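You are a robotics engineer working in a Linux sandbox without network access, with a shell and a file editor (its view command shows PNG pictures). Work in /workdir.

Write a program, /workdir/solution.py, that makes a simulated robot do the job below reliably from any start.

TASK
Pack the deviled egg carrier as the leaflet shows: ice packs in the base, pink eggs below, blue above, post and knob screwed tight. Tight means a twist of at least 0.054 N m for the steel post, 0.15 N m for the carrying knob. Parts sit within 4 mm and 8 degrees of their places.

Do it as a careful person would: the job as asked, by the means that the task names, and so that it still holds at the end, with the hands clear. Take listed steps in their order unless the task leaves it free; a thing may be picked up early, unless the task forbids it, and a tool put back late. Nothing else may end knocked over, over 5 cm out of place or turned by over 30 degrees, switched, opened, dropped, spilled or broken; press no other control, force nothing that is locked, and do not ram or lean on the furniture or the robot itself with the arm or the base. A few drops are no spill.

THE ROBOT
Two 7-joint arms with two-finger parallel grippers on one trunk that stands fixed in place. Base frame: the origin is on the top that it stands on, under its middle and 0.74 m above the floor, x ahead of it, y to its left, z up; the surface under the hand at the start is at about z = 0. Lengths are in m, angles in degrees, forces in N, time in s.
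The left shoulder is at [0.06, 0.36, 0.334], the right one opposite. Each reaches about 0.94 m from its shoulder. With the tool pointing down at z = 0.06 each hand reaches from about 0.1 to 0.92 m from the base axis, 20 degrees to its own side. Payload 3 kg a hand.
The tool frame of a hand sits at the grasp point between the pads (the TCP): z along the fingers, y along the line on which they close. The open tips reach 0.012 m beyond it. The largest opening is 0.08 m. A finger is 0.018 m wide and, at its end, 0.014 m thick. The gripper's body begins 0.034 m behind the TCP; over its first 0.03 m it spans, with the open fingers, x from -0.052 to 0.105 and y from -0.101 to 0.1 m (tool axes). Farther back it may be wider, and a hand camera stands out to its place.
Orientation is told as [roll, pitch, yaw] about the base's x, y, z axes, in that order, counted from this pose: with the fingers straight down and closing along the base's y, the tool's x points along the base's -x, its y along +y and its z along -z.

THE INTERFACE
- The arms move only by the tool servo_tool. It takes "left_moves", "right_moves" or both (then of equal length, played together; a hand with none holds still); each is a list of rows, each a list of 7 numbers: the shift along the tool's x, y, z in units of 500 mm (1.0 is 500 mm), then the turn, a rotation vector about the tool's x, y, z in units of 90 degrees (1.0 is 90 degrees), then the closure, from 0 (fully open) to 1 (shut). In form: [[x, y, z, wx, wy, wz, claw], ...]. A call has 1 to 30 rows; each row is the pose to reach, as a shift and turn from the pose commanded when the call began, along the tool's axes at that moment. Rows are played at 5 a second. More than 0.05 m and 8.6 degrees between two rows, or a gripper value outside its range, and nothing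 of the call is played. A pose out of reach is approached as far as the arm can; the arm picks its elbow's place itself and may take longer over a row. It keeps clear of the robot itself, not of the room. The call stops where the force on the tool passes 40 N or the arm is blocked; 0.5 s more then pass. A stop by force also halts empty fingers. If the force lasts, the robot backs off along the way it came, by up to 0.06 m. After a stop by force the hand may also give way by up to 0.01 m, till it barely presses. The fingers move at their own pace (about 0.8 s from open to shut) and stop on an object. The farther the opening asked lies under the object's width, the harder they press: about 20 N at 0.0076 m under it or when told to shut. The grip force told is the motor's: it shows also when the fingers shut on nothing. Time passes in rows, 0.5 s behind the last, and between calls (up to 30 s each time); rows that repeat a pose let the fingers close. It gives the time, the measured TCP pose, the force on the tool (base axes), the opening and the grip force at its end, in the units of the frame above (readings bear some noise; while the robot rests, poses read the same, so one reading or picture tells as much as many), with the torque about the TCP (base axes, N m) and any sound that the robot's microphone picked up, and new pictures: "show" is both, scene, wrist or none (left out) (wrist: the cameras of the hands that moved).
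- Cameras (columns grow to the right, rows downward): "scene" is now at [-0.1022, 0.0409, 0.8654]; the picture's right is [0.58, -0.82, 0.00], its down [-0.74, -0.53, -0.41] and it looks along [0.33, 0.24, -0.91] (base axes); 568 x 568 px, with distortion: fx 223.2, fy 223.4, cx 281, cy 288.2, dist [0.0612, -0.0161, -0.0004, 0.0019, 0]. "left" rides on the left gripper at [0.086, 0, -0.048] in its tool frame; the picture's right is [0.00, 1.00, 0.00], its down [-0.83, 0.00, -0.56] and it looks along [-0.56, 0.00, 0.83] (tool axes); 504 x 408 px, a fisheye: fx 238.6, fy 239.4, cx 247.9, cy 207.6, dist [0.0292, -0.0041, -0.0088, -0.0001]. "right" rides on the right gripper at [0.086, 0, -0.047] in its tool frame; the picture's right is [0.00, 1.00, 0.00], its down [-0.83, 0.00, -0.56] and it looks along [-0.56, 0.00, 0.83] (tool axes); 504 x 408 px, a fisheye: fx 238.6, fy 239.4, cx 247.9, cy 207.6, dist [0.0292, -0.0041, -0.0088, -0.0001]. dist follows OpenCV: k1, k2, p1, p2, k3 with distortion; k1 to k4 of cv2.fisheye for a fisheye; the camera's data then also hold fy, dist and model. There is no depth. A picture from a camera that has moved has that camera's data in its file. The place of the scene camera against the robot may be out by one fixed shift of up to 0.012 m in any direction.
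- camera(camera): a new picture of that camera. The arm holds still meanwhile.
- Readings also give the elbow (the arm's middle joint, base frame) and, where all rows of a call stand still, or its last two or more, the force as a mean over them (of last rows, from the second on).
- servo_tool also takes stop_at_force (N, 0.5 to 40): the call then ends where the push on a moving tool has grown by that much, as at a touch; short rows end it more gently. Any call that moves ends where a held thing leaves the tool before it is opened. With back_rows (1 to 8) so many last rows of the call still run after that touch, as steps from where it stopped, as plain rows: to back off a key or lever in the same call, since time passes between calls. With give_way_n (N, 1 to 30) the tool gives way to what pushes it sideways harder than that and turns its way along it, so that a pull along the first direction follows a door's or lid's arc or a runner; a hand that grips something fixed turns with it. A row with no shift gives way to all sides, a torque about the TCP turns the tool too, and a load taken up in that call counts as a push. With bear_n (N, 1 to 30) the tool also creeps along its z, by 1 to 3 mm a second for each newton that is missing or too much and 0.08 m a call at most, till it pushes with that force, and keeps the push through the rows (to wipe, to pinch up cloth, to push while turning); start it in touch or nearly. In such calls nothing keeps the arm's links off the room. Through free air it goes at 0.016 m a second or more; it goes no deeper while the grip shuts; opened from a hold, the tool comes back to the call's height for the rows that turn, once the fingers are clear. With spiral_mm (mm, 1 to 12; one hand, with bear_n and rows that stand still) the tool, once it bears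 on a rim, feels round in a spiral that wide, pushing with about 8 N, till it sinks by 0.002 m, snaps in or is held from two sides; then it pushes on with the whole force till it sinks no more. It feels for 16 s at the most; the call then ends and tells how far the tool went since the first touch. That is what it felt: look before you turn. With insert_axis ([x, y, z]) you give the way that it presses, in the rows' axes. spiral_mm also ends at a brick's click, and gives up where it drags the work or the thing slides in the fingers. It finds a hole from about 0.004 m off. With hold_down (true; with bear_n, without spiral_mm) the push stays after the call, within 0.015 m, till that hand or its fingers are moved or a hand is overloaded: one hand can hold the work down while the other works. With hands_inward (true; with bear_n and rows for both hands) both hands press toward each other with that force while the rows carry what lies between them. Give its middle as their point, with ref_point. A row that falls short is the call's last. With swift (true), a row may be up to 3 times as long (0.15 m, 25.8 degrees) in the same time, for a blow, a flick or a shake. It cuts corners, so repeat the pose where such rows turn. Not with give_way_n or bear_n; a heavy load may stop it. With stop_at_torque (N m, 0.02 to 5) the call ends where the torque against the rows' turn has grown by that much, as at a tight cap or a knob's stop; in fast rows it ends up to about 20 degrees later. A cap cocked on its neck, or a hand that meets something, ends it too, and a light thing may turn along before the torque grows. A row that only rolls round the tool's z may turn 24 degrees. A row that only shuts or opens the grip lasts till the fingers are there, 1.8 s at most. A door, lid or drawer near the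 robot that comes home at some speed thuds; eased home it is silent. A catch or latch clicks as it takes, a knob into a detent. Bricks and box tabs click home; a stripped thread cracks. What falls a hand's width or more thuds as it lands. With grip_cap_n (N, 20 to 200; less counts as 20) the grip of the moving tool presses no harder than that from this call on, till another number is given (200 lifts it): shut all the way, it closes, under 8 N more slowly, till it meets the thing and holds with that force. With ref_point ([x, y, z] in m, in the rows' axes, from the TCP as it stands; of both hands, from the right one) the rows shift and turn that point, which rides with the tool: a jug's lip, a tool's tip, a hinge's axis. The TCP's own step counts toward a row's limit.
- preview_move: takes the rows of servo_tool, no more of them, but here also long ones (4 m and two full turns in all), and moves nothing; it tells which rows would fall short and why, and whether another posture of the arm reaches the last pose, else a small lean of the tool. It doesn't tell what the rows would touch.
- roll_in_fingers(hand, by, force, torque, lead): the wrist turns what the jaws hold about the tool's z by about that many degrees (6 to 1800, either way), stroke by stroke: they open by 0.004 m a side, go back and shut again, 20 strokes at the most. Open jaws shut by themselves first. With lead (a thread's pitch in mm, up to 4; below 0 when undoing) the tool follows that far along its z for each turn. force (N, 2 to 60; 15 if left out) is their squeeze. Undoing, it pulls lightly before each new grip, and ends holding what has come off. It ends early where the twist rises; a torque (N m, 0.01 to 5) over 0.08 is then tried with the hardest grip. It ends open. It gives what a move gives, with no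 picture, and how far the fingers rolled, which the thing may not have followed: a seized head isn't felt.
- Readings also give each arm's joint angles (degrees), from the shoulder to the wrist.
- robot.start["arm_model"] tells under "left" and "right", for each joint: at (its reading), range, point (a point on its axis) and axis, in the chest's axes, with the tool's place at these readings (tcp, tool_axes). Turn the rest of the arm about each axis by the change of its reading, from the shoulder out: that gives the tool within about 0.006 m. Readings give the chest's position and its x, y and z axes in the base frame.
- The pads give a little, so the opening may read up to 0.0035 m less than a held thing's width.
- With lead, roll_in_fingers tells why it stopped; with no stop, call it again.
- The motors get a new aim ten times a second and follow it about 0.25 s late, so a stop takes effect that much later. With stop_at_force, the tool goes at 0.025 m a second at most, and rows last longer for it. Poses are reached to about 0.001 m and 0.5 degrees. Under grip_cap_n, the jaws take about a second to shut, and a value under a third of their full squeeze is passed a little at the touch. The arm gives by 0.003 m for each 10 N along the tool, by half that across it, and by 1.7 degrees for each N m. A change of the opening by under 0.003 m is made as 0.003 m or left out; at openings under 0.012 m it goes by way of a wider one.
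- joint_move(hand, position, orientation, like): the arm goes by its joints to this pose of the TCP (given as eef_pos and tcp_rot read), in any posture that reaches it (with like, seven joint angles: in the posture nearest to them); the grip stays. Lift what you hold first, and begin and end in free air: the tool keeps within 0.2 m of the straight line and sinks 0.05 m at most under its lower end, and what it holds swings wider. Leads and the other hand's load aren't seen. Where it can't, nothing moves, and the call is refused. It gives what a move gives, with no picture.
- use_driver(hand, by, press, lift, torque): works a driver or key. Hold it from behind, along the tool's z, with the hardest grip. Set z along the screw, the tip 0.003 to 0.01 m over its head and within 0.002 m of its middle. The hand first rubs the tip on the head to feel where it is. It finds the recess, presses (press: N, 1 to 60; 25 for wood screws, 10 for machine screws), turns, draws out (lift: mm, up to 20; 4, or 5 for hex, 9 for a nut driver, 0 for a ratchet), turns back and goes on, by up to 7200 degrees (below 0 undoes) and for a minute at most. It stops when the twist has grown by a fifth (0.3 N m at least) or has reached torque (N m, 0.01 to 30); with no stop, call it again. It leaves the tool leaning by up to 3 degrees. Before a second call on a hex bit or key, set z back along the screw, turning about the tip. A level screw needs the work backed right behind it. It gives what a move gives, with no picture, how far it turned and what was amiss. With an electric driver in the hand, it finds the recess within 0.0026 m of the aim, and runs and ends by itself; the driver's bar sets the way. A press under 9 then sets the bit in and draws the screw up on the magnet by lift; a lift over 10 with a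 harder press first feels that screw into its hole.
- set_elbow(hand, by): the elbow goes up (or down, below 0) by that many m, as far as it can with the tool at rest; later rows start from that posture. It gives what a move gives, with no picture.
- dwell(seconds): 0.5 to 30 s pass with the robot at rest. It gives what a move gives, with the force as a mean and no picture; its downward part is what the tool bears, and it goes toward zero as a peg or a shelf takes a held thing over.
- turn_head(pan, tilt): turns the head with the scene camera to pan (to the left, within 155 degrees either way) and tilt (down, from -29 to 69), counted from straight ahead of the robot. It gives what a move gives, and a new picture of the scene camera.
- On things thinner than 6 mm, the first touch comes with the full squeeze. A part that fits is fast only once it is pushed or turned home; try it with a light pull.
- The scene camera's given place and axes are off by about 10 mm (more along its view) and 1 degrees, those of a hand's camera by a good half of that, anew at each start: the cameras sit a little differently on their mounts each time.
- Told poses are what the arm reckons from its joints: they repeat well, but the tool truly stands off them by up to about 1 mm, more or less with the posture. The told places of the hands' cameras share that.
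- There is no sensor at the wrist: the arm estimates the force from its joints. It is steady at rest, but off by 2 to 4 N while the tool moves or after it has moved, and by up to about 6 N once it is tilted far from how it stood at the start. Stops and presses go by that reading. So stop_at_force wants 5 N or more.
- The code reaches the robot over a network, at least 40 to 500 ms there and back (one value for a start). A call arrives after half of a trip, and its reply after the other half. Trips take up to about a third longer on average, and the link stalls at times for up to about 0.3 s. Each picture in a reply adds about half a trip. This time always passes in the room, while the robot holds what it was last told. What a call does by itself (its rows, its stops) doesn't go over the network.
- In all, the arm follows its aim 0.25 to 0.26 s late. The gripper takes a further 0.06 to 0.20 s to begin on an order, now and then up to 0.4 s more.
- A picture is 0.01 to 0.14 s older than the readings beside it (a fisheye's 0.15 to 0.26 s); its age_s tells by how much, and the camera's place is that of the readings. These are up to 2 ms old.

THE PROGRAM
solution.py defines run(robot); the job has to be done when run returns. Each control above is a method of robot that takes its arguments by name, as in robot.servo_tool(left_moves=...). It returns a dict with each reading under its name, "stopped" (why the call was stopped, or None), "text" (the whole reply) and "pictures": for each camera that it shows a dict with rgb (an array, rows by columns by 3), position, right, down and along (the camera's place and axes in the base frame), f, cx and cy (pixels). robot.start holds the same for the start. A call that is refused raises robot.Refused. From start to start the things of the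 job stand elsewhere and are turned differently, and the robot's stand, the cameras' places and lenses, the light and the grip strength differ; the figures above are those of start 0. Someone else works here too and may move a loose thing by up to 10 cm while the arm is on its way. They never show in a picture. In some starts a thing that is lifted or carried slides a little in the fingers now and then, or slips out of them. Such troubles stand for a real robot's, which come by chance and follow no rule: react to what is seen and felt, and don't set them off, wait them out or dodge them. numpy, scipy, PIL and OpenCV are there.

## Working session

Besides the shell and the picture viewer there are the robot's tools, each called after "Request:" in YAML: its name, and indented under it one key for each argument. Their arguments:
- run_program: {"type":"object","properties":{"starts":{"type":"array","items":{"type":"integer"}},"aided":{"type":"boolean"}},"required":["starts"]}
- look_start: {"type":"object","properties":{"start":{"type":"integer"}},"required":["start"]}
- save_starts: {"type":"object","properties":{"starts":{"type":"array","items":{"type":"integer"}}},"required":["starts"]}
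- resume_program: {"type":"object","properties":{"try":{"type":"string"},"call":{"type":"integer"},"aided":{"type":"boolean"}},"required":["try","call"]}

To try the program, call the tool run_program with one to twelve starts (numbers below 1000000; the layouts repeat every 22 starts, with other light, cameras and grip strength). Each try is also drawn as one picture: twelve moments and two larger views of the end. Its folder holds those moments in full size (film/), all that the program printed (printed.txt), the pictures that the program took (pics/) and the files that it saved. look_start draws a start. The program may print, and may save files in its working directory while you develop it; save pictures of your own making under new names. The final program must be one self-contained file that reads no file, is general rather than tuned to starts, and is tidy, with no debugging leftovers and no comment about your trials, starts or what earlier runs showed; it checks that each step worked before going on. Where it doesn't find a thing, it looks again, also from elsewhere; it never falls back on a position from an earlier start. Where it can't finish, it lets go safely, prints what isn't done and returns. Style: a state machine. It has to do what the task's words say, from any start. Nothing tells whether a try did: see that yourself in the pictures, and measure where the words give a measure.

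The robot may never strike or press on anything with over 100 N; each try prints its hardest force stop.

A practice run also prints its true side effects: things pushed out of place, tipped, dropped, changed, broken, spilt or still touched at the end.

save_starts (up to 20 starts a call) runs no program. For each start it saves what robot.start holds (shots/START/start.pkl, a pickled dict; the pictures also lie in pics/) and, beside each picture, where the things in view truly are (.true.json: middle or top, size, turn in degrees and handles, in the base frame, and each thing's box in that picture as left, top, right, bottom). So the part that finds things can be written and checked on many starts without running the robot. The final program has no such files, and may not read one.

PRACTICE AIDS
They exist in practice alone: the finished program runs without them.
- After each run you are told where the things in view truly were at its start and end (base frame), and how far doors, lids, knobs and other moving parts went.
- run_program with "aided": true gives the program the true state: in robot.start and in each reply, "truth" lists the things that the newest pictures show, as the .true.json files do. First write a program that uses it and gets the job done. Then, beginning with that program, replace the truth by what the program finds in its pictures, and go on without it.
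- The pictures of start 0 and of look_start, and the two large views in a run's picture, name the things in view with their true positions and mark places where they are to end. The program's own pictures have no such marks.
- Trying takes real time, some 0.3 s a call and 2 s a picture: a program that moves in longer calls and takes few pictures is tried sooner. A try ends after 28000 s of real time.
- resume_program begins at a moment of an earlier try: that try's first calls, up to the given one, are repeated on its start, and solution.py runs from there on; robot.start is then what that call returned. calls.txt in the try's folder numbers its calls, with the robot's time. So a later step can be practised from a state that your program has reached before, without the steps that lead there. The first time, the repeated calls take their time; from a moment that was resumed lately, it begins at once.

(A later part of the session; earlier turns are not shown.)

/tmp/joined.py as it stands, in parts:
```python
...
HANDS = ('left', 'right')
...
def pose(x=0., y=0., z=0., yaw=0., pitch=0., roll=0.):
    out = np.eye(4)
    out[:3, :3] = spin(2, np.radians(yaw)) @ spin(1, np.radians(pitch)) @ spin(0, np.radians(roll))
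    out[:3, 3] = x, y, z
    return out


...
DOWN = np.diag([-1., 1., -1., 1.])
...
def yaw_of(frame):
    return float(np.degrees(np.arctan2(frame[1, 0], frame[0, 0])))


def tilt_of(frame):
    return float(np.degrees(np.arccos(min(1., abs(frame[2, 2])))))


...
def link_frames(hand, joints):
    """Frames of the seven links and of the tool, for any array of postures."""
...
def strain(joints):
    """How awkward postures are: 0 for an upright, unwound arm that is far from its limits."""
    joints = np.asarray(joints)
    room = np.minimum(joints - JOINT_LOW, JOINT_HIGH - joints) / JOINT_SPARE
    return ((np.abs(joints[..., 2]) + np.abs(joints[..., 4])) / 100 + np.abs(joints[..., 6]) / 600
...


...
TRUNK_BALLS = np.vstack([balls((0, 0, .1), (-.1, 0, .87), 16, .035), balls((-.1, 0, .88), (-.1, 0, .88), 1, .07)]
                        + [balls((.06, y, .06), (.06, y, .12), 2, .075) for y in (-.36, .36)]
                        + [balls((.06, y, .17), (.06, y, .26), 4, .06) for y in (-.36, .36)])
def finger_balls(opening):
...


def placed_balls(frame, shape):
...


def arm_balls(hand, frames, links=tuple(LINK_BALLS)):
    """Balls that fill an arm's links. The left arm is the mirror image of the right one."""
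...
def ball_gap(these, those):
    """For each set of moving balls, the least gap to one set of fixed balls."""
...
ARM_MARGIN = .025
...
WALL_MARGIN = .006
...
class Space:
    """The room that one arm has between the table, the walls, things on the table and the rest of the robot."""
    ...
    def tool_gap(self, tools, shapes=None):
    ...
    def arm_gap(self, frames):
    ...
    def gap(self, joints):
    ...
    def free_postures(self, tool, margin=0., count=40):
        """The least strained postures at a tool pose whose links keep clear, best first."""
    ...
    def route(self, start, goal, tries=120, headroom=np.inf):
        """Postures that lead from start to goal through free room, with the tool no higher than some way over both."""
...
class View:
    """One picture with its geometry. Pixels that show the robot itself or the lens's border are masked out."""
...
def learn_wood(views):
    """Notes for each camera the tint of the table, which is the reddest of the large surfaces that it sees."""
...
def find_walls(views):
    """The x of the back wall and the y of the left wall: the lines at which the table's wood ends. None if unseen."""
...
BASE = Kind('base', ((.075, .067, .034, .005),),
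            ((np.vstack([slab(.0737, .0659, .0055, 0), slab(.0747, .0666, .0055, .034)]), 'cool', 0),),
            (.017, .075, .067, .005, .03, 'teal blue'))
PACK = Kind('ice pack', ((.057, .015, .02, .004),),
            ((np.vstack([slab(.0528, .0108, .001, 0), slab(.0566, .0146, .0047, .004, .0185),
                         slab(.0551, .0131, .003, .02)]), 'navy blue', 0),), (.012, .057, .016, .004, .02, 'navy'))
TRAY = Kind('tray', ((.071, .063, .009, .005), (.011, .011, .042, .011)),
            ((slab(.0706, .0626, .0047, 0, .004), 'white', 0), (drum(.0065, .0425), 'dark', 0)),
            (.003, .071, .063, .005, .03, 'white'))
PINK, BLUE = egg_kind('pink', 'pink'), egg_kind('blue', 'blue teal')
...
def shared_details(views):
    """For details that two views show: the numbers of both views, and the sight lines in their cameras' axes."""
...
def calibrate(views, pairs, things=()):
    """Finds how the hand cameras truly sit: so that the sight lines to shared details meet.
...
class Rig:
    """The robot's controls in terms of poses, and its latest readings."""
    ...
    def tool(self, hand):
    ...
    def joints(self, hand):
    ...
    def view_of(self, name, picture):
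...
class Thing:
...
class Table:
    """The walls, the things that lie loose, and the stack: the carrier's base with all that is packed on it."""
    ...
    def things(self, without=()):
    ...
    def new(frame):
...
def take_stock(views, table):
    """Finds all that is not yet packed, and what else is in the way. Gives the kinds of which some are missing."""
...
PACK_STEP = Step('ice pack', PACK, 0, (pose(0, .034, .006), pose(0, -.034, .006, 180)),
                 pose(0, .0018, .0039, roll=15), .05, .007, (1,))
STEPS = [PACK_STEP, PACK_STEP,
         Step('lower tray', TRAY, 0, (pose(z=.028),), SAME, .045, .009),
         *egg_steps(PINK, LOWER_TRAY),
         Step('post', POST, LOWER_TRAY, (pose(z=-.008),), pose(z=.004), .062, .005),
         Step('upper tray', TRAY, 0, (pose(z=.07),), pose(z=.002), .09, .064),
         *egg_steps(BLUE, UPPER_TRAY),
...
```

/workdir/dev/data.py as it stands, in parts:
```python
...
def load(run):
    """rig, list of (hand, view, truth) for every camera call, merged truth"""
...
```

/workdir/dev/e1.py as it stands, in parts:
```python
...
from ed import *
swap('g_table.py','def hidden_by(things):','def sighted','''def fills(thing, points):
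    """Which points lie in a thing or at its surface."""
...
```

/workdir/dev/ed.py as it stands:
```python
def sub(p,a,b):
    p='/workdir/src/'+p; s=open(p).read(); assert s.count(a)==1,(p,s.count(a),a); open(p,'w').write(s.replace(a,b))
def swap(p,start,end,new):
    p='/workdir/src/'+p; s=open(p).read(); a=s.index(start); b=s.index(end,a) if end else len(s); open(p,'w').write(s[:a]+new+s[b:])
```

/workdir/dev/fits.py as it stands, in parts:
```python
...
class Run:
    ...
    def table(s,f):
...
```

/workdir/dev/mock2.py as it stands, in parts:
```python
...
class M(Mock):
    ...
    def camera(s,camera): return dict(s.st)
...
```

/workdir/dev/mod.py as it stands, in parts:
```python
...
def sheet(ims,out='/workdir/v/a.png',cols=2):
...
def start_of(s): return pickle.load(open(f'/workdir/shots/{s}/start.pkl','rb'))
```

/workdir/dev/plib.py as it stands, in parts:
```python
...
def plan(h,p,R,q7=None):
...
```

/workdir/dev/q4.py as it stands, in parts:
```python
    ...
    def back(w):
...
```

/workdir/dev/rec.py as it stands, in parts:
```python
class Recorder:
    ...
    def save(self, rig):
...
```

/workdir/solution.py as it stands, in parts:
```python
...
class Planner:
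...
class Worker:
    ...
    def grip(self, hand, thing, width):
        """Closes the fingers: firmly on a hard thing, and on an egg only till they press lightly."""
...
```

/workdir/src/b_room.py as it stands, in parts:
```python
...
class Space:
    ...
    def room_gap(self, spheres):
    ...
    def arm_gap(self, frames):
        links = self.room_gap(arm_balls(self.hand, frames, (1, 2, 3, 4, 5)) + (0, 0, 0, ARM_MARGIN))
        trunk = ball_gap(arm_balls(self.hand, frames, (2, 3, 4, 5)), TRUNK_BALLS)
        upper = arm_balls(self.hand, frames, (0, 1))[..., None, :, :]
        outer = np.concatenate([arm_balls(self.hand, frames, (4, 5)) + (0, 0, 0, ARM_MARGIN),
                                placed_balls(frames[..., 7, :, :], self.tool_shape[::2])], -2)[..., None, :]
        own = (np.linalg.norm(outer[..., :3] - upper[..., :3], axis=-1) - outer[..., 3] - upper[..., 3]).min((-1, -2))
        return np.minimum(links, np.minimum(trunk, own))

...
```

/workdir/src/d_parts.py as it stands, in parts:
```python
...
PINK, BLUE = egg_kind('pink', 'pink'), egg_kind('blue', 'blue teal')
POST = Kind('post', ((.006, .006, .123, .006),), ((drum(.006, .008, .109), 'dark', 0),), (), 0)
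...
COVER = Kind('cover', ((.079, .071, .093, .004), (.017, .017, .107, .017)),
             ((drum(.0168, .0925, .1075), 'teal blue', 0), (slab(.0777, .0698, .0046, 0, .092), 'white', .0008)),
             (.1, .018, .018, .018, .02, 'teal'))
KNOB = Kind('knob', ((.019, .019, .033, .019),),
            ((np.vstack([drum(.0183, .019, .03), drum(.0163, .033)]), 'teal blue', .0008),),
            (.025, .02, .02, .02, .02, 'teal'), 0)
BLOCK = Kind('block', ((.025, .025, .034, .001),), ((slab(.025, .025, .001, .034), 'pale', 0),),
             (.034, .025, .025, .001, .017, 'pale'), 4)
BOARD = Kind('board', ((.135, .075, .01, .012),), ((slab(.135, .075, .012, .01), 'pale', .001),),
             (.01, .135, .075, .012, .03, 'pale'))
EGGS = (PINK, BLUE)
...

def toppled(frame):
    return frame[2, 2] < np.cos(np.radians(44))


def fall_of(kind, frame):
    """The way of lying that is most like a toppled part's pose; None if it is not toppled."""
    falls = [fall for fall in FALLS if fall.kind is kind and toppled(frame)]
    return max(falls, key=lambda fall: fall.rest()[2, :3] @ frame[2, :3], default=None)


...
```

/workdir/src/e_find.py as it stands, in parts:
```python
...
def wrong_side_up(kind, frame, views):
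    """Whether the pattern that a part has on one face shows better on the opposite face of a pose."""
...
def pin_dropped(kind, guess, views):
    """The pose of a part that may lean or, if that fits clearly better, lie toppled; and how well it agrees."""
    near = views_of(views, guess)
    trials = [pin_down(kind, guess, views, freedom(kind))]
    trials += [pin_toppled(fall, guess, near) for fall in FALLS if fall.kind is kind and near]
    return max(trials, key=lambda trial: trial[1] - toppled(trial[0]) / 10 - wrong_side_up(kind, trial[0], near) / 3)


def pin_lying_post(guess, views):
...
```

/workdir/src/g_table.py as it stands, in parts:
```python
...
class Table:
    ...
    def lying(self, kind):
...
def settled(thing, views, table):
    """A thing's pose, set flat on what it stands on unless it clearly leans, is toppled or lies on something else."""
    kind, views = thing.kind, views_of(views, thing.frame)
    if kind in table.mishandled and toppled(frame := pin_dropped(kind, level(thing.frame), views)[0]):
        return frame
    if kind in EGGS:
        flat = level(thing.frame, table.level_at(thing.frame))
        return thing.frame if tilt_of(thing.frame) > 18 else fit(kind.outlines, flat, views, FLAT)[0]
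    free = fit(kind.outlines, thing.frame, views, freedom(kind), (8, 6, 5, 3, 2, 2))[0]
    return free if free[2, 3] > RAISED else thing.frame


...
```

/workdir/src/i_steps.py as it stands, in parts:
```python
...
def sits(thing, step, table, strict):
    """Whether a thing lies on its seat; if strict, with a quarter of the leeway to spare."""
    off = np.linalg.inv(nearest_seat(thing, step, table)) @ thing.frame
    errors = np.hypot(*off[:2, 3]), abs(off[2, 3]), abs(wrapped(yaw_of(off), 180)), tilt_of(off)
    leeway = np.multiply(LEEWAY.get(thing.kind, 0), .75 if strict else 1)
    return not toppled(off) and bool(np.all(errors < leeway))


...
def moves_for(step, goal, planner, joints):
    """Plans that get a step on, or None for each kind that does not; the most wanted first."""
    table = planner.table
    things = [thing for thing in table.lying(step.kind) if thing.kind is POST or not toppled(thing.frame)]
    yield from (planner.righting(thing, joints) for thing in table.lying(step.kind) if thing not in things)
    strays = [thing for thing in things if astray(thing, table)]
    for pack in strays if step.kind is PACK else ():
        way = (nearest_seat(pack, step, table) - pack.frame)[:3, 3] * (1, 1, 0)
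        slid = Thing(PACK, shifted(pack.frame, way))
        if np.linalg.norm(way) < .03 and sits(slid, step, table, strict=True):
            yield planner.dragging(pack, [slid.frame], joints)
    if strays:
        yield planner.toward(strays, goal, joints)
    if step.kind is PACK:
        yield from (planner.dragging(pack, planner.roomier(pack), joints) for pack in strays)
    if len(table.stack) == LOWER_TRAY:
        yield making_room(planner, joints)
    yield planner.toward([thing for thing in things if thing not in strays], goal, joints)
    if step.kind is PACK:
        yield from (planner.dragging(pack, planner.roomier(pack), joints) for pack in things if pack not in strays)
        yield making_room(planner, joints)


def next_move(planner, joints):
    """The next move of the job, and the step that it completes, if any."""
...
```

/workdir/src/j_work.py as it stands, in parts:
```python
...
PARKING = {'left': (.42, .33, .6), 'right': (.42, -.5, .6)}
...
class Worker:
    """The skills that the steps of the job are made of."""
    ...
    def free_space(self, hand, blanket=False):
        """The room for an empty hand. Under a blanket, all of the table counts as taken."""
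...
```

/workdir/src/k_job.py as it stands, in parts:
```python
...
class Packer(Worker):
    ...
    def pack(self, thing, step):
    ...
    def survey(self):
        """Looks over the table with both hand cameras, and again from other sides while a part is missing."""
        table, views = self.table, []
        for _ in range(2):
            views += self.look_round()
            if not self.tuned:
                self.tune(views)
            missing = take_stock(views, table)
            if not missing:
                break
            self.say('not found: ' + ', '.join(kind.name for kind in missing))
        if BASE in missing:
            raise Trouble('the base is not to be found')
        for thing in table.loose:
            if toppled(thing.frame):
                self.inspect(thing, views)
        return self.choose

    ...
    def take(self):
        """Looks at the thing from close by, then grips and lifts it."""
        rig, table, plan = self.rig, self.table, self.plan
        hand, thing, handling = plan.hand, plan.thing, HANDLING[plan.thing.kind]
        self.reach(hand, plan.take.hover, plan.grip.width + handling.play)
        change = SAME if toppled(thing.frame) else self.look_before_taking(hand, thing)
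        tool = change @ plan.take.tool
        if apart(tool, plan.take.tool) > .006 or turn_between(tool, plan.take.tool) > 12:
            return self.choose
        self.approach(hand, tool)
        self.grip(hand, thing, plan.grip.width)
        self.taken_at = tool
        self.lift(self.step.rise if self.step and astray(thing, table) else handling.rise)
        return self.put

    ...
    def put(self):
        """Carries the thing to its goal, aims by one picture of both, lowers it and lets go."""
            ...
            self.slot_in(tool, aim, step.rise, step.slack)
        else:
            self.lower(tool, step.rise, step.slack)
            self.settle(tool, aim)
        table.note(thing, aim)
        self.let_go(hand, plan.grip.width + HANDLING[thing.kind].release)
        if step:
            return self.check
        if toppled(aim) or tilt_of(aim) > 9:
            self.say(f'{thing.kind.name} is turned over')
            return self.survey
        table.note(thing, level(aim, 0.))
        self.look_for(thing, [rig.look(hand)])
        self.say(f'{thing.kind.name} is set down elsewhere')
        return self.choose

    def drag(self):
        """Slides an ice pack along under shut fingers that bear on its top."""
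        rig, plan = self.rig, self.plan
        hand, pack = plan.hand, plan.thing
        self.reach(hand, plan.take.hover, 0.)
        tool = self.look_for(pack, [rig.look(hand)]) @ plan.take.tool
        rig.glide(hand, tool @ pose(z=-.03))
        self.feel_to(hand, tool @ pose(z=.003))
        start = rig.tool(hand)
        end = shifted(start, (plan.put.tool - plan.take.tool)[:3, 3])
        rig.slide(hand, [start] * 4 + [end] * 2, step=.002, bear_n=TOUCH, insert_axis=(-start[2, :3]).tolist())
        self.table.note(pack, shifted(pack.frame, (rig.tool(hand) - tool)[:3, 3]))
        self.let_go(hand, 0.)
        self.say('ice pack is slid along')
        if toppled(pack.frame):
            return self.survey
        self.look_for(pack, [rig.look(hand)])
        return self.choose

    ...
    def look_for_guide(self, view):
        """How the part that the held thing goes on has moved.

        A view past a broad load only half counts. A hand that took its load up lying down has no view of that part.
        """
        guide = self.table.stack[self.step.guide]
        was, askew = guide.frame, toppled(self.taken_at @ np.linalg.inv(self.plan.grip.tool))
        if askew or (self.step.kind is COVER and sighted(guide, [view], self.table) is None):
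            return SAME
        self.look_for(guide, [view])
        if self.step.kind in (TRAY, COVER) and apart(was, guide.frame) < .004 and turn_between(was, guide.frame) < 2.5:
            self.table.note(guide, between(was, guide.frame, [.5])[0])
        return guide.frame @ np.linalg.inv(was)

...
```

```bash
cd /workdir; python3 - <<'E'
from PIL import Image
ims=[Image.open(f'runs/061_start1227/pics/000_{c}.png').convert('RGB') for c in ('left','right','scene')]
W=sum(i.width for i in ims); o=Image.new('RGB',(W,568)); x=0
for i in ims: o.paste(i,(x,0)); x+=i.width
o.save('/tmp/a.png')
E
grep -n "" runs/061_start1151/calls.txt | sed -n 205,262p | cut -d: -f2 | tr '\n' ';'; ls runs/061_start1151/pics | grep png | tr '\n' ' '; cat runs/061_start1151/pics/499_left.json; cat dev/mod.py | head -40
```

```text
205 364.1 s joint_move;206 366.5 s servo_tool;207 367.6 s servo_tool;208 368.8 s dwell;209 370.0 s dwell;210 370.9 s servo_tool;211 372.3 s servo_tool;212 373.9 s joint_move;213 376.2 s joint_move;214 376.4 s camera;215 377.8 s joint_move;216 378.9 s servo_tool;217 381.7 s servo_tool;218 382.8 s servo_tool;219 384.3 s servo_tool;220 385.5 s joint_move;221 385.7 s camera;222 388.2 s servo_tool;223 390.3 s joint_move;224 390.5 s camera;225 391.8 s joint_move;226 394.2 s servo_tool;227 395.8 s servo_tool;228 397.0 s dwell;229 398.2 s dwell;230 399.9 s servo_tool;231 402.6 s joint_move;232 403.7 s joint_move;233 403.9 s camera;234 405.2 s servo_tool;235 408.1 s servo_tool;236 409.1 s servo_tool;237 410.6 s servo_tool;238 411.7 s joint_move;239 411.9 s camera;240 414.4 s joint_move;241 417.0 s joint_move;242 417.1 s camera;243 418.9 s joint_move;244 419.1 s camera;245 421.9 s joint_move;246 422.1 s camera;247 425.1 s joint_move;248 425.3 s camera;249 428.5 s joint_move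;250 428.7 s camera;251 431.1 s joint_move;252 431.3 s camera;253 434.0 s joint_move;254 436.3 s joint_move;255 438.6 s joint_move;256 438.8 s camera;257 441.9 s joint_move;258 442.1 s camera;259 445.5 s joint_move;260 445.7 s camera;261 448.6 s joint_move;262 448.8 s camera;000_left.png 000_right.png 000_scene.png 006_left.png 008_left.png 011_left.png 013_left.png 016_left.png 018_left.png 022_right.png 025_right.png 027_right.png 030_right.png 032_right.png 035_right.png 038_right.png 041_right.png 043_right.png 050_left.png 053_left.png 056_left.png 059_left.png 062_left.png 064_left.png 067_left.png 073_right.png 081_right.png 090_right.png 093_right.png 104_right.png 111_right.png 114_right.png 123_right.png 132_right.png 136_right.png 148_left.png 159_left.png 167_left.png 176_right.png 184_right.png 192_right.png 200_right.png 210_right.png 213_right.png 215_right.png 219_right.png 228_right.png 235_right.png 240_left.png 251_left.png 258_left.png 262_left.png 271_left.png 278_left.png 281_left.png 283_left.png 285_left.png 287_left.png 289_left.png 292_left.png 296_right.png 298_right.png 300_right.png 302_right.png 304_right.png 307_right.png 310_left.png 312_left.png 315_left.png 317_left.png 320_left.png 322_left.png 324_left.png 327_left.png 330_left.png 332_left.png 335_right.png 337_right.png 339_right.png 341_right.png 343_right.png 345_right.png 349_left.png 351_left.png 353_left.png 355_left.png 359_left.png 361_left.png 363_left.png 365_left.png 367_left.png 369_left.png 372_right.png 374_right.png 376_right.png 379_right.png 381_right.png 383_right.png 386_left.png 388_left.png 390_left.png 393_left.png 396_left.png 398_left.png 400_left.png 402_left.png 404_left.png 406_left.png 410_right.png 412_right.png 415_right.png 417_right.png 419_right.png 421_right.png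 424_left.png 426_left.png 428_left.png 431_left.png 434_left.png 436_left.png 438_left.png 441_left.png 443_left.png 445_left.png 448_right.png 450_right.png 452_right.png 455_right.png 457_right.png 459_right.png 462_left.png 464_left.png 466_left.png 468_left.png 472_left.png 474_left.png 476_left.png 478_left.png 480_left.png 482_left.png 485_right.png 487_right.png 489_right.png 491_right.png 493_right.png 495_right.png 499_left.png 501_left.png 503_left.png 505_left.png {"position": [0.3259, 0.3237, 0.1895], "right": [0.6454, 0.7639, 0.0006], "down": [0.5894, -0.4984, 0.6357], "along": [0.4859, -0.4099, -0.7719], "f": 238.6, "cx": 247.9, "cy": 207.6, "fy": 239.4, "dist": [0.0292, -0.0041, -0.0088, -0.0001], "model": "fisheye", "age_s": 0.204}"""Concatenate src modules and exec them: from mod import *"""
import glob,sys,pickle,time,json,os
_src=''.join(open(f).read() for f in sorted(glob.glob('/workdir/src/*.py')))
open('/tmp/joined.py','w').write(_src)
exec(compile(_src,'/tmp/joined.py','exec'))
np.set_printoptions(precision=3,suppress=True,linewidth=180)
def sheet(ims,out='/workdir/v/a.png',cols=2):
    ims=[np.dstack([i]*3) if i.ndim==2 else i for i in ims]
    h=max(i.shape[0] for i in ims); w=max(i.shape[1] for i in ims); cols=min(cols,len(ims)); rows=-(-len(ims)//cols)
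    o=np.zeros((h*rows,w*cols,3),np.uint8)
    for k,i in enumerate(ims): o[k//cols*h:k//cols*h+i.shape[0],k%cols*w:k%cols*w+i.shape[1]]=i
    cv2.imwrite(out,o[...,::-1])
def start_of(s): return pickle.load(open(f'/workdir/shots/{s}/start.pkl','rb'))
```

View /tmp/a.png

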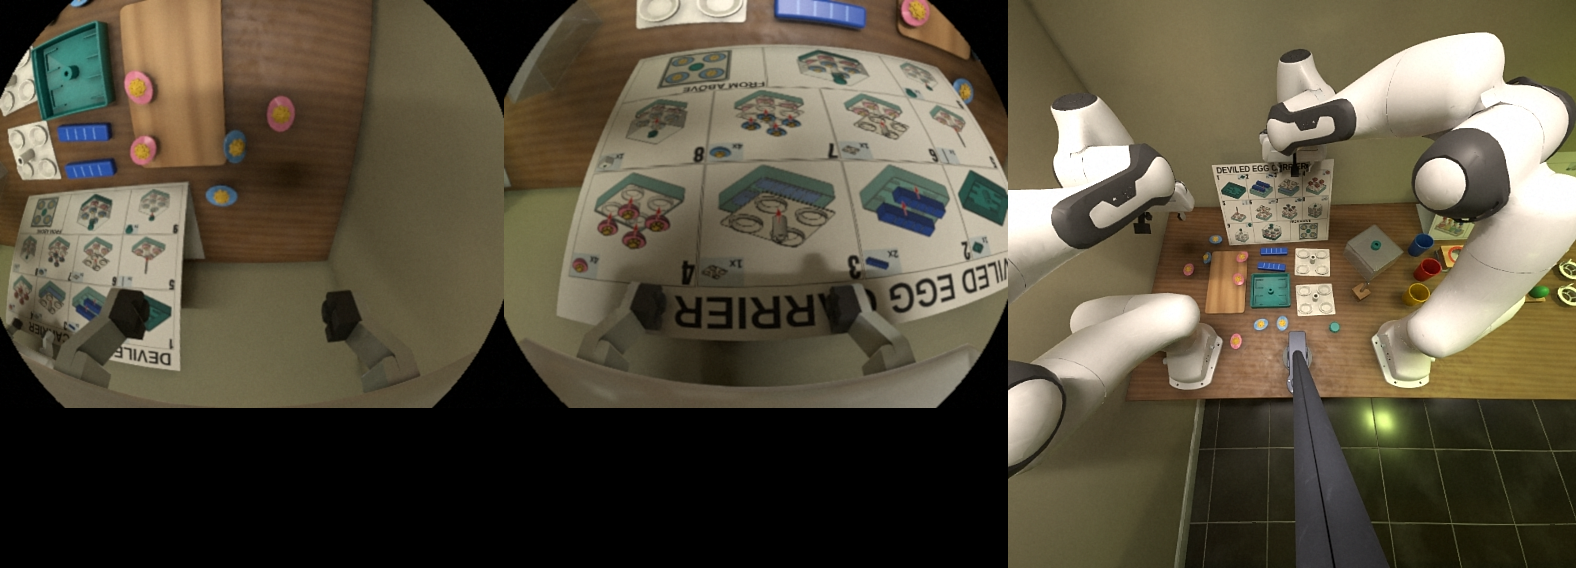

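```bash
cd /workdir; cat > dev/t_1227.py <<'E'
import sys,pickle,time,glob; sys.path.insert(0,'/workdir/dev')
from mod import *
class Rb: pass
for s in sorted(int(p.split('/')[-2]) for p in glob.glob('shots/*/start.pkl')):
    rb=Rb(); rb.start=pickle.load(open(f'shots/{s}/start.pkl','rb'))
    rig=Rig(rb); V=[rig.view_of(h,rig.state['pictures'][h]) for h in HANDS]; S=rig.view_of('scene',rig.state['pictures']['scene'])
    learn_wood(V+[S]); W=find_walls(V); print(s,s%22,'hands',W,'scene',find_walls([S]),'all',find_walls(V+[S]),rig.tool('left')[:3,3],rig.tool('right')[:3,3],[v.camera.wood[0].round(2) for v in V+[S]])
    if s==1227:
        for h in HANDS:
            sp=Space(h,W-.012,[]); print(h,'park gap',sp.tool_gap((pose(*PARKING[h])@DOWN)[None]), len(sp.free_postures(pose(*PARKING[h])@DOWN,.01)), 'start gap',sp.gap(rig.joints(h)[None]))
E
timeout 60 python3 dev/t_1227.py
```

```text
0 0 hands [0.723 0.909] scene None all [0.726 0.909] [0.377 0.441 0.318] [0.563 0.083 0.251] [np.float64(0.28), np.float64(0.22), np.float64(0.25)]
1 1 hands [0.681 0.615] scene [0.696 0.6  ] all [0.684 0.612] [0.312 0.466 0.325] [0.523 0.073 0.326] [np.float64(0.25), np.float64(0.21), np.float64(0.24)]
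2 2 hands [0.711 0.924] scene [0.705 0.924] all [0.708 0.924] [0.349 0.508 0.258] [0.645 0.013 0.263] [np.float64(0.32), np.float64(0.2), np.float64(0.28)]
3 3 hands [0.741 0.906] scene None all [0.735 0.906] [0.069 0.78  0.341] [0.516 0.039 0.272] [np.float64(0.2), np.float64(0.27), np.float64(0.27)]
4 4 hands [0.714 0.927] scene [0.726 0.912] all [0.723 0.921] [0.333 0.514 0.285] [0.574 0.071 0.268] [np.float64(0.34), np.float64(0.26), np.float64(0.34)]
5 5 hands [0.723 0.609] scene [0.75 0.63] all [0.75  0.609] [0.386 0.474 0.262] [0.522 0.001 0.297] [np.float64(0.33), np.float64(0.34), np.float64(0.29)]
6 6 hands [0.726 1.011] scene None all [0.729 1.014] [0.069 0.78  0.245] [0.48  0.068 0.243] [np.float64(0.27), np.float64(0.24), np.float64(0.27)]
7 7 hands [0.723 0.612] scene [0.69 0.6 ] all [0.723 0.609] [0.437 0.517 0.351] [0.555 0.072 0.323] [np.float64(0.24), np.float64(0.27), np.float64(0.24)]
8 8 hands [0.72  0.603] scene [0.756 0.609] all [0.756 0.606] [0.429 0.457 0.351] [0.484 0.033 0.256] [np.float64(0.26), np.float64(0.37), np.float64(0.34)]
9 9 hands [0.729 0.612] scene [0.759 0.615] all [0.729 0.612] [0.493 0.483 0.331] [ 0.568 -0.017  0.264] [np.float64(0.26), np.float64(0.27), np.float64(0.29)]
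10 10 hands [0.714 0.918] scene [0.714 0.372] all [0.714 0.918] [0.414 0.546 0.352] [0.549 0.111 0.294] [np.float64(0.31), np.float64(0.25), np.float64(0.26)]
11 11 hands [0.723 0.906] scene None all [0.726 0.906] [0.44  0.512 0.337] [0.571 0.044 0.316] [np.float64(0.28), np.float64(0.24), np.float64(0.26)]
12 12 hands [0.717 0.807] scene [0.738 0.828] all [0.717 0.807] [0.339 0.51  0.335] [0.476 0.094 0.275] [np.float64(0.22), np.float64(0.26), np.float64(0.29)]
13 13 hands [0.729 0.618] scene [0.744 0.639] all [0.735 0.618] [0.458 0.485 0.351] [0.514 0.042 0.262] [np.float64(0.19), np.float64(0.28), np.float64(0.29)]
14 14 hands [0.723 0.915] scene [0.711 0.882] all [0.72  0.915] [0.42  0.445 0.351] [0.556 0.067 0.325] [np.float64(0.3), np.float64(0.22), np.float64(0.29)]
15 15 hands [0.717 1.005] scene [0.696 0.261] all [0.699 1.005] [0.069 0.78  0.254] [0.552 0.092 0.307] [np.float64(0.32), np.float64(0.25), np.float64(0.25)]
16 16 hands [0.717 0.912] scene None all [0.717 0.912] [0.474 0.497 0.243] [0.55  0.103 0.344] [np.float64(0.21), np.float64(0.21), np.float64(0.18)]
17 17 hands [0.669 0.564] scene [0.672 0.567] all [0.672 0.567] [0.398 0.434 0.257] [ 0.614 -0.013  0.343] [np.float64(0.33), np.float64(0.31), np.float64(0.33)]
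18 18 hands [0.72  0.606] scene [0.735 0.639] all [0.726 0.639] [0.535 0.424 0.346] [0.601 0.003 0.308] [np.float64(0.24), np.float64(0.23), np.float64(0.32)]
19 19 hands [0.717 0.909] scene [0.723 0.903] all [0.717 0.909] [0.07  0.779 0.27 ] [0.604 0.079 0.246] [np.float64(0.29), np.float64(0.27), np.float64(0.33)]
20 20 hands [0.726 1.014] scene None all [0.72  1.014] [0.069 0.78  0.261] [0.526 0.077 0.27 ] [np.float64(0.32), np.float64(0.27), np.float64(0.32)]
21 21 hands [0.669 0.567] scene [0.645 0.564] all [0.645 0.567] [0.47  0.384 0.296] [ 0.471 -0.118  0.341] [np.float64(0.31), np.float64(0.4), np.float64(0.36)]
1151 7 hands [0.729 0.618] scene [0.702 0.558] all [0.729 0.618] [0.372 0.505 0.351] [0.579 0.106 0.276] [np.float64(0.31), np.float64(0.3), np.float64(0.32)]
1227 17 hands [0.675 0.555] scene [0.705 0.552] all [0.675 0.552] [0.361 0.371 0.319] [0.595 0.001 0.269] [np.float64(0.29), np.float64(0.25), np.float64(0.35)]
left park gap [0.04] 16 start gap [0.017]
right park gap [0.04] 29 start gap [-0.015]
```

```bash
cd /workdir; cat > dev/t_park.py <<'E'
import sys,pickle,time,glob; sys.path.insert(0,'/workdir/dev')
from mod import *
class Rb: pass
rb=Rb(); rb.start=start_of(1227); w=Worker(rb); rig=w.rig
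for W in ([.675,.555],[.669,.564],[.669,.567],[.675,.545],[.72,.6],[.72,.91]):
    W=np.array(W)-.012
    sp=Space('left',W,[]); F=sp.free_postures(pose(*PARKING['left'])@DOWN,.01); print(W,len(F)); print(np.column_stack([F,strain(F),sp.arm_gap(link_frames('left',F))])[:5])
print('start',rig.joints('left'))
w.table=Table(np.array([.675,.555])-.012)
rig.state['right_joint angles']=Space('right',w.table.walls,[]).free_postures(pose(*PARKING['right'])@DOWN,.01)[0]
sp=w.free_space('left'); F=Space('left',w.table.walls,[]).free_postures(pose(*PARKING['left'])@DOWN,.01)
print(sp.gap(np.array([rig.joints('left'),F[0]])))
t=time.time(); print(sp.route(rig.joints('left'),F[0],60),time.time()-t)
E
timeout 60 python3 dev/t_park.py
```

```text
[0.663 0.543] 16
[[-23.141 -32.183  17.609 108.106   9.506 102.68   -6.      0.281   0.023]
 [-43.279 -36.989  28.638 107.513  17.391 105.261 -15.      0.485   0.037]
 [-60.16  -43.671  35.497 106.584  25.158 109.411 -24.      0.647   0.04 ]
 [-74.749 -51.561  38.677 105.34   32.739 115.166 -33.      0.769   0.04 ]
 [-88.12  -60.091  38.748 103.806  40.045 122.514 -42.      0.858   0.04 ]]
[0.657 0.552] 17
[[  8.077 -29.988  -2.144 108.356  -1.094 101.613   6.      0.042   0.014]
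 [-23.141 -32.183  17.609 108.106   9.506 102.68   -6.      0.281   0.032]
 [-43.279 -36.989  28.638 107.513  17.391 105.261 -15.      0.485   0.04 ]
 [-60.16  -43.671  35.497 106.584  25.158 109.411 -24.      0.647   0.04 ]
 [-74.749 -51.561  38.677 105.34   32.739 115.166 -33.      0.769   0.04 ]]
[0.657 0.555] 17
[[  8.077 -29.988  -2.144 108.356  -1.094 101.613   6.      0.042   0.017]
 [-23.141 -32.183  17.609 108.106   9.506 102.68   -6.      0.281   0.035]
 [-43.279 -36.989  28.638 107.513  17.391 105.261 -15.      0.485   0.04 ]
 [-60.16  -43.671  35.497 106.584  25.158 109.411 -24.      0.647   0.04 ]
 [-74.749 -51.561  38.677 105.34   32.739 115.166 -33.      0.769   0.04 ]]
[0.663 0.533] 16
[[-23.141 -32.183  17.609 108.106   9.506 102.68   -6.      0.281   0.013]
 [-43.279 -36.989  28.638 107.513  17.391 105.261 -15.      0.485   0.027]
 [-60.16  -43.671  35.497 106.584  25.158 109.411 -24.      0.647   0.04 ]
 [-74.749 -51.561  38.677 105.34   32.739 115.166 -33.      0.769   0.04 ]
 [-88.12  -60.091  38.748 103.806  40.045 122.514 -42.      0.858   0.04 ]]
[0.708 0.588] 18
[[  8.077 -29.988  -2.144 108.356  -1.094 101.613   6.      0.042   0.04 ]
 [ 16.059 -30.312  -7.281 108.32   -3.746 101.766   9.      0.125   0.032]
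 [-23.141 -32.183  17.609 108.106   9.506 102.68   -6.      0.281   0.04 ]
 [-43.279 -36.989  28.638 107.513  17.391 105.261 -15.      0.485   0.04 ]
 [-60.16  -43.671  35.497 106.584  25.158 109.411 -24.      0.647   0.04 ]]
[0.708 0.898] 33
[[  8.077 -29.988  -2.144 108.356  -1.094 101.613   6.      0.042   0.04 ]
 [ 16.059 -30.312  -7.281 108.32   -3.746 101.766   9.      0.125   0.04 ]
 [-23.141 -32.183  17.609 108.106   9.506 102.68   -6.      0.281   0.04 ]
 [ 38.55  -33.272 -21.054 107.978 -11.681 103.235  18.      0.357   0.04 ]
 [-43.279 -36.989  28.638 107.513  17.391 105.261 -15.      0.485   0.04 ]]
start [ -2.6 -46.    0.4 161.    0.4  65.   -2.5]
[0.017 0.023]
None 0.30852174758911133
```

```bash
cd /workdir; cat >> dev/t_park.py <<'E'
L=np.linspace(rig.joints('left'),F[0],15); fr=link_frames('left',L)
print('tool',sp.tool_gap(fr[:,7])); print('arm',sp.arm_gap(fr))
for k in (1,2,3,4,5):
    B=arm_balls('left',fr,(k,))+(0,0,0,ARM_MARGIN); print(k,(sp.walls-WALL_MARGIN-B[...,:2]-B[...,3:]).min((1,2)), ball_gap(B,sp.other).min())
for f in F[:6]:
    t=time.time(); r=sp.route(rig.joints('left'),f,500); print(f, None if r is None else len(r),time.time()-t)
E
timeout 60 python3 dev/t_park.py | tail -16
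```

```text
start [ -2.6 -46.    0.4 161.    0.4  65.   -2.5]
[0.017 0.023]
None 0.32935309410095215
tool [0.04 0.04 0.04 0.04 0.04 0.04 0.04 0.04 0.04 0.04 0.04 0.04 0.04 0.04 0.04]
arm [0.017 0.017 0.017 0.018 0.018 0.018 0.018 0.019 0.019 0.02  0.02  0.021 0.022 0.022 0.023]
1 [0.017 0.017 0.017 0.018 0.018 0.018 0.018 0.019 0.019 0.02  0.02  0.021 0.022 0.022 0.023] 0.4002694316890747
2 [0.099 0.103 0.107 0.111 0.114 0.118 0.121 0.124 0.127 0.129 0.132 0.134 0.136 0.138 0.139] 0.32478854614385333
3 [0.028 0.034 0.04  0.045 0.05  0.055 0.059 0.064 0.068 0.071 0.074 0.077 0.08  0.082 0.085] 0.39335693696708507
4 [0.097 0.101 0.105 0.11  0.114 0.119 0.123 0.126 0.13  0.134 0.139 0.143 0.148 0.153 0.158] 0.39519644174386864
5 [0.088 0.087 0.087 0.088 0.089 0.091 0.093 0.096 0.1   0.104 0.108 0.113 0.118 0.123 0.129] 0.538090828767559
[-23.141 -32.183  17.609 108.106   9.506 102.68   -6.   ] None 0.40720152854919434
[-43.279 -36.989  28.638 107.513  17.391 105.261 -15.   ] None 0.466097354888916
[-60.16  -43.671  35.497 106.584  25.158 109.411 -24.   ] None 0.4374227523803711
[-74.749 -51.561  38.677 105.34   32.739 115.166 -33.   ] None 0.467759370803833
[-88.12  -60.091  38.748 103.806  40.045 122.514 -42.   ] None 0.48984599113464355
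[-101.109  -68.656   36.09   102.016   46.94   131.33   -51.   ] None 0.5158782005310059
```

```bash
cd /workdir; python3 - <<'E'
import sys; sys.path.insert(0,'dev')
from ed import *
sub('b_room.py','''        links = self.room_gap(arm_balls(self.hand, frames, (1, 2, 3, 4, 5)) + (0, 0, 0, ARM_MARGIN))
        trunk = ball_gap(arm_balls(self.hand, frames, (2, 3, 4, 5)), TRUNK_BALLS)
''','''        """The least gap of the links beyond the shoulder, which itself stays where it is in any posture."""
        swinging = arm_balls(self.hand, frames, (2, 3, 4, 5))
        links, trunk = self.room_gap(swinging + (0, 0, 0, ARM_MARGIN)), ball_gap(swinging, TRUNK_BALLS)
''')
E
cat > dev/t_1151.py <<'E'
import sys,pickle,time,glob; sys.path.insert(0,'/workdir/dev')
from mod import *
from PIL import Image
class Rb: pass
rb=Rb(); rb.start=start_of(1151); rig=Rig(rb); D='runs/061_start1151/pics/'
def view(p):
    pic=json.load(open(p[:-3]+'json')); pic['rgb']=np.array(Image.open(p).convert('RGB')); h=p[:-4].split('_')[-1]
    F=np.eye(4); F[:3]=np.array([pic[k] for k in ('right','down','along','position')]).T
    tool=F@np.linalg.inv(rig.mounts[h])
    return View(pic,rig.cameras[h],np.vstack([TRUNK_BALLS,placed_balls(tool,finger_balls(.06))-(0,0,0,.005)])+(0,0,0,.008))
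P=sorted(glob.glob(D+'*.png')); num=lambda p:int(p.split('/')[-1][:3])
V0=[view(p) for p in P if 0<num(p)<=35]; calibrate(V0,shared_details(V0)); learn_wood(V0); W=find_walls(V0); print(W)
tb=Table(W); print(take_stock(V0,tb))
for t in tb.things(): print(t.kind.name,t.frame[:3,3],round(yaw_of(t.frame)),round(tilt_of(t.frame)))
B=pose(.296,.138,0,-91); tb.stack=[Thing(BASE,B)]
tb.stack+=[Thing(PACK,B@s) for s in PACK_STEP.seats]+[Thing(TRAY,B@pose(z=.028))]
for st in STEPS[3:6]: tb.stack.append(Thing(PINK,tb.stack[3].frame@st.seats[0]))
V=[view(p) for p in P if 281<=num(p)<=307]; print(take_stock(V,tb))
for t in tb.things(): print(t.kind.name,t.frame[:3,3],round(yaw_of(t.frame)),round(tilt_of(t.frame)))
print(np.array(tb.stands)); print(np.array([c for c in tb.clutter if c[1]>-.1]))
pickle.dump(dict(walls=tb.walls,stands=tb.stands,clutter=tb.clutter,stack=[(t.kind.name,t.frame) for t in tb.stack],loose=[(t.kind.name,t.frame) for t in tb.loose]),open('worlds/x1151.pkl','wb'))
sheet([V[i].rgb for i in (0,1,2,4,5,6)],cols=3)
E
timeout 100 python3 dev/t_1151.py
```

```text
[0.723 0.615]
[]
tray [ 0.434 -0.042  0.001] 97 0
tray [ 0.27  -0.035  0.001] 94 0
cover [ 0.403 -0.254  0.   ] 4 0
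ice pack [ 0.475  0.147 -0.   ] 92 0
ice pack [0.135 0.12  0.   ] 32 0
knob [ 0.154 -0.161  0.   ] -3 0
board [ 0.352  0.33  -0.   ] 0 0
pink egg [0.423 0.519 0.   ] 61 0
pink egg [0.411 0.097 0.   ] -30 0
pink egg [ 0.31   0.496 -0.   ] 46 0
pink egg [0.417 0.253 0.009] -176 46
blue egg [0.235 0.401 0.01 ] -62 0
blue egg [0.152 0.248 0.   ] 28 0
blue egg [0.414 0.383 0.01 ] 115 0
blue egg [0.293 0.307 0.01 ] 83 0
block [ 0.263 -0.17   0.   ] 1 0
post [ 0.263 -0.17   0.004] 1 0
base [0.297 0.145 0.   ] 90 0
[]
tray [ 0.434 -0.041  0.   ] 97 0
cover [ 0.403 -0.255  0.   ] 4 0
knob [ 0.153 -0.161  0.   ] 1 0
board [ 0.352  0.33  -0.   ] 0 0
pink egg [0.418 0.253 0.008] -175 46
blue egg [0.235 0.401 0.01 ] -60 0
blue egg [0.293 0.307 0.01 ] 83 0
blue egg [0.414 0.383 0.01 ] 115 0
blue egg [ 0.145 -0.015  0.   ] 134 0
block [ 0.262 -0.17   0.   ] 1 0
post [ 0.262 -0.17   0.004] 1 0
base [0.296 0.138 0.   ] -91 0
ice pack [0.33  0.137 0.006] -91 0
ice pack [0.262 0.138 0.006] 89 0
tray [0.296 0.138 0.028] -91 0
pink egg [0.332 0.098 0.031] -91 0
pink egg [0.26  0.099 0.031] -91 0
pink egg [0.332 0.176 0.031] -91 0
[[ 0.621 -0.822  0.     0.102  0.218  0.     0.143  1.4  ]
 [ 0.625  0.144  0.     0.098  0.218  0.     0.137  1.4  ]]
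[]
```

View /workdir/v/a.png

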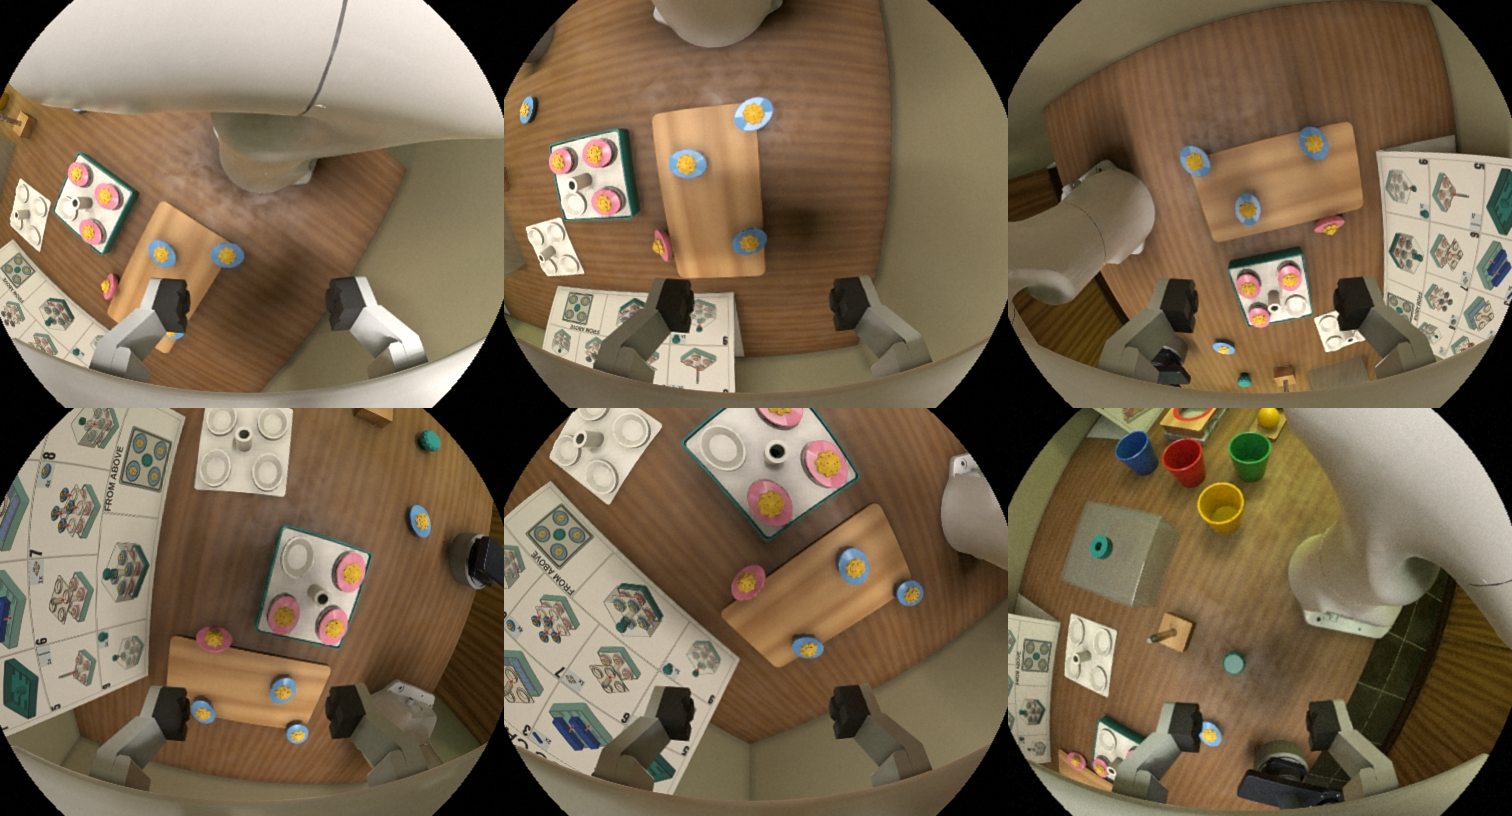

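```bash
cd /workdir; python3 - <<'E'
import sys; sys.path.insert(0,'dev')
from ed import *
sub('d_parts.py','''def toppled(frame):
    return frame[2, 2] < np.cos(np.radians(44))
''','''def toppled(kind, frame):
    """Whether a part lies on its side or back. An egg may lean steeply on an edge and still be taken as it is."""
    return frame[2, 2] < np.cos(np.radians(75 if kind in EGGS else 44))
''')
sub('d_parts.py','fall.kind is kind and toppled(frame)]','fall.kind is kind and toppled(kind, frame)]')
sub('e_find.py','''    return max(trials, key=lambda trial: trial[1] - toppled(trial[0]) / 10 - wrong_side_up(kind, trial[0], near) / 3)
''','''    return max(trials,
               key=lambda trial: trial[1] - toppled(kind, trial[0]) / 10 - wrong_side_up(kind, trial[0], near) / 3)
''')
sub('g_table.py','toppled(frame := ','toppled(kind, frame := ')
sub('i_steps.py','not toppled(off)','not toppled(thing.kind, off)')
sub('i_steps.py','thing.kind is POST or not toppled(thing.frame)]','step.kind is POST or not toppled(step.kind, thing.frame)]')
sub('k_job.py','            if toppled(thing.frame):','            if toppled(thing.kind, thing.frame):')
sub('k_job.py','SAME if toppled(thing.frame)','SAME if toppled(thing.kind, thing.frame)')
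sub('k_job.py','if toppled(aim) or','if toppled(thing.kind, aim) or')
sub('k_job.py','if toppled(pack.frame)','if toppled(PACK, pack.frame)')
sub('k_job.py','toppled(self.taken_at @','toppled(self.step.kind, self.taken_at @')
E
grep -n "toppled(" src/*.py | cut -c1-170; ./build.sh final; awk 'length>120' solution.py
cat > dev/t_lean4.py <<'E'
import sys,pickle,time,glob; sys.path.insert(0,'/workdir/dev')
from mod import *
K={k.name:k for k in (BASE,PACK,TRAY,PINK,BLUE,POST,COVER,KNOB,BLOCK,BOARD)}
d=pickle.load(open('worlds/x1151.pkl','rb'))
for extra in (0,12,-10):
    tb=Table(d['walls']); tb.stands,tb.clutter=d['stands'],d['clutter']; tb.stack=[Thing(K[k],F) for k,F in d['stack']]; tb.loose=[Thing(K[k],F) for k,F in d['loose']]
    e=tb.lying(PINK)[0]; e.frame=e.frame@pose(z=.016,roll=-extra)@pose(z=-.016)
    parked={h:Space(h,tb.walls,[]).free_postures(pose(*PARKING[h])@DOWN,.01)[0] for h in HANDS}
    pl=Planner(tb,parked); t=time.time(); plan,step=next_move(pl,parked)
    print(round(tilt_of(e.frame)),plan and (plan.hand,plan.thing.kind.name,round(plan.cost,2),plan.grip.width,round(tilt_of(plan.take.tool)),round(tilt_of(plan.put.tool)),plan.take.tool[:3,3]),step and step.name,round(time.time()-t,1))
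E
timeout 40 python3 dev/t_lean4.py & timeout 40 python3 dev/t_park.py | tail -6; wait
```

```text
src/d_parts.py:101:def toppled(kind, frame):
src/d_parts.py:108:    falls = [fall for fall in FALLS if fall.kind is kind and toppled(kind, frame)]
src/e_find.py:232:def pin_toppled(fall, guess, views):
src/e_find.py:255:    trials += [pin_toppled(fall, guess, near) for fall in FALLS if fall.kind is kind and near]
src/e_find.py:257:               key=lambda trial: trial[1] - toppled(kind, trial[0]) / 10 - wrong_side_up(kind, trial[0], near) / 3)
src/g_table.py:136:    if kind in table.mishandled and toppled(kind, frame := pin_dropped(kind, level(thing.frame), views)[0]):
src/i_steps.py:68:    return not toppled(thing.kind, off) and bool(np.all(errors < leeway))
src/i_steps.py:137:    things = [thing for thing in table.lying(step.kind) if step.kind is POST or not toppled(step.kind, thing.frame)]
src/k_job.py:107:            if toppled(thing.kind, thing.frame):
src/k_job.py:157:        change = SAME if toppled(thing.kind, thing.frame) else self.look_before_taking(hand, thing)
src/k_job.py:198:        if toppled(thing.kind, aim) or tilt_of(aim) > 9:
src/k_job.py:220:        if toppled(PACK, pack.frame):
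src/k_job.py:254:        was, askew = guide.frame, toppled(self.step.kind, self.taken_at @ np.linalg.inv(self.plan.grip.tool))
2596 solution.py
[-23.141 -32.183  17.609 108.106   9.506 102.68   -6.   ] 1 0.006322622299194336
[-43.279 -36.989  28.638 107.513  17.391 105.261 -15.   ] 1 0.008225440979003906
[-60.16  -43.671  35.497 106.584  25.158 109.411 -24.   ] 1 0.009600400924682617
[-74.749 -51.561  38.677 105.34   32.739 115.166 -33.   ] 1 0.00997304916381836
[-88.12  -60.091  38.748 103.806  40.045 122.514 -42.   ] 2 0.023136377334594727
[-101.109  -68.656   36.09   102.016   46.94   131.33   -51.   ] 2 0.022633075714111328
46 ('right', 'pink egg', np.float64(3.44), np.float64(0.05294454689992873), 31, 15, array([0.418, 0.238, 0.022])) pink egg 0.4
58 ('right', 'pink egg', np.float64(4.06), np.float64(0.05294454689992873), 29, 30, array([0.418, 0.235, 0.023])) pink egg 0.3
36 ('right', 'pink egg', np.float64(2.8), np.float64(0.05294454689992873), 21, 15, array([0.418, 0.239, 0.023])) pink egg 0.4
```

```bash
cd /workdir; cp solution.py dev/final_v3.py; python3 -c "import solution; print('ok')"
```

```text
ok
```

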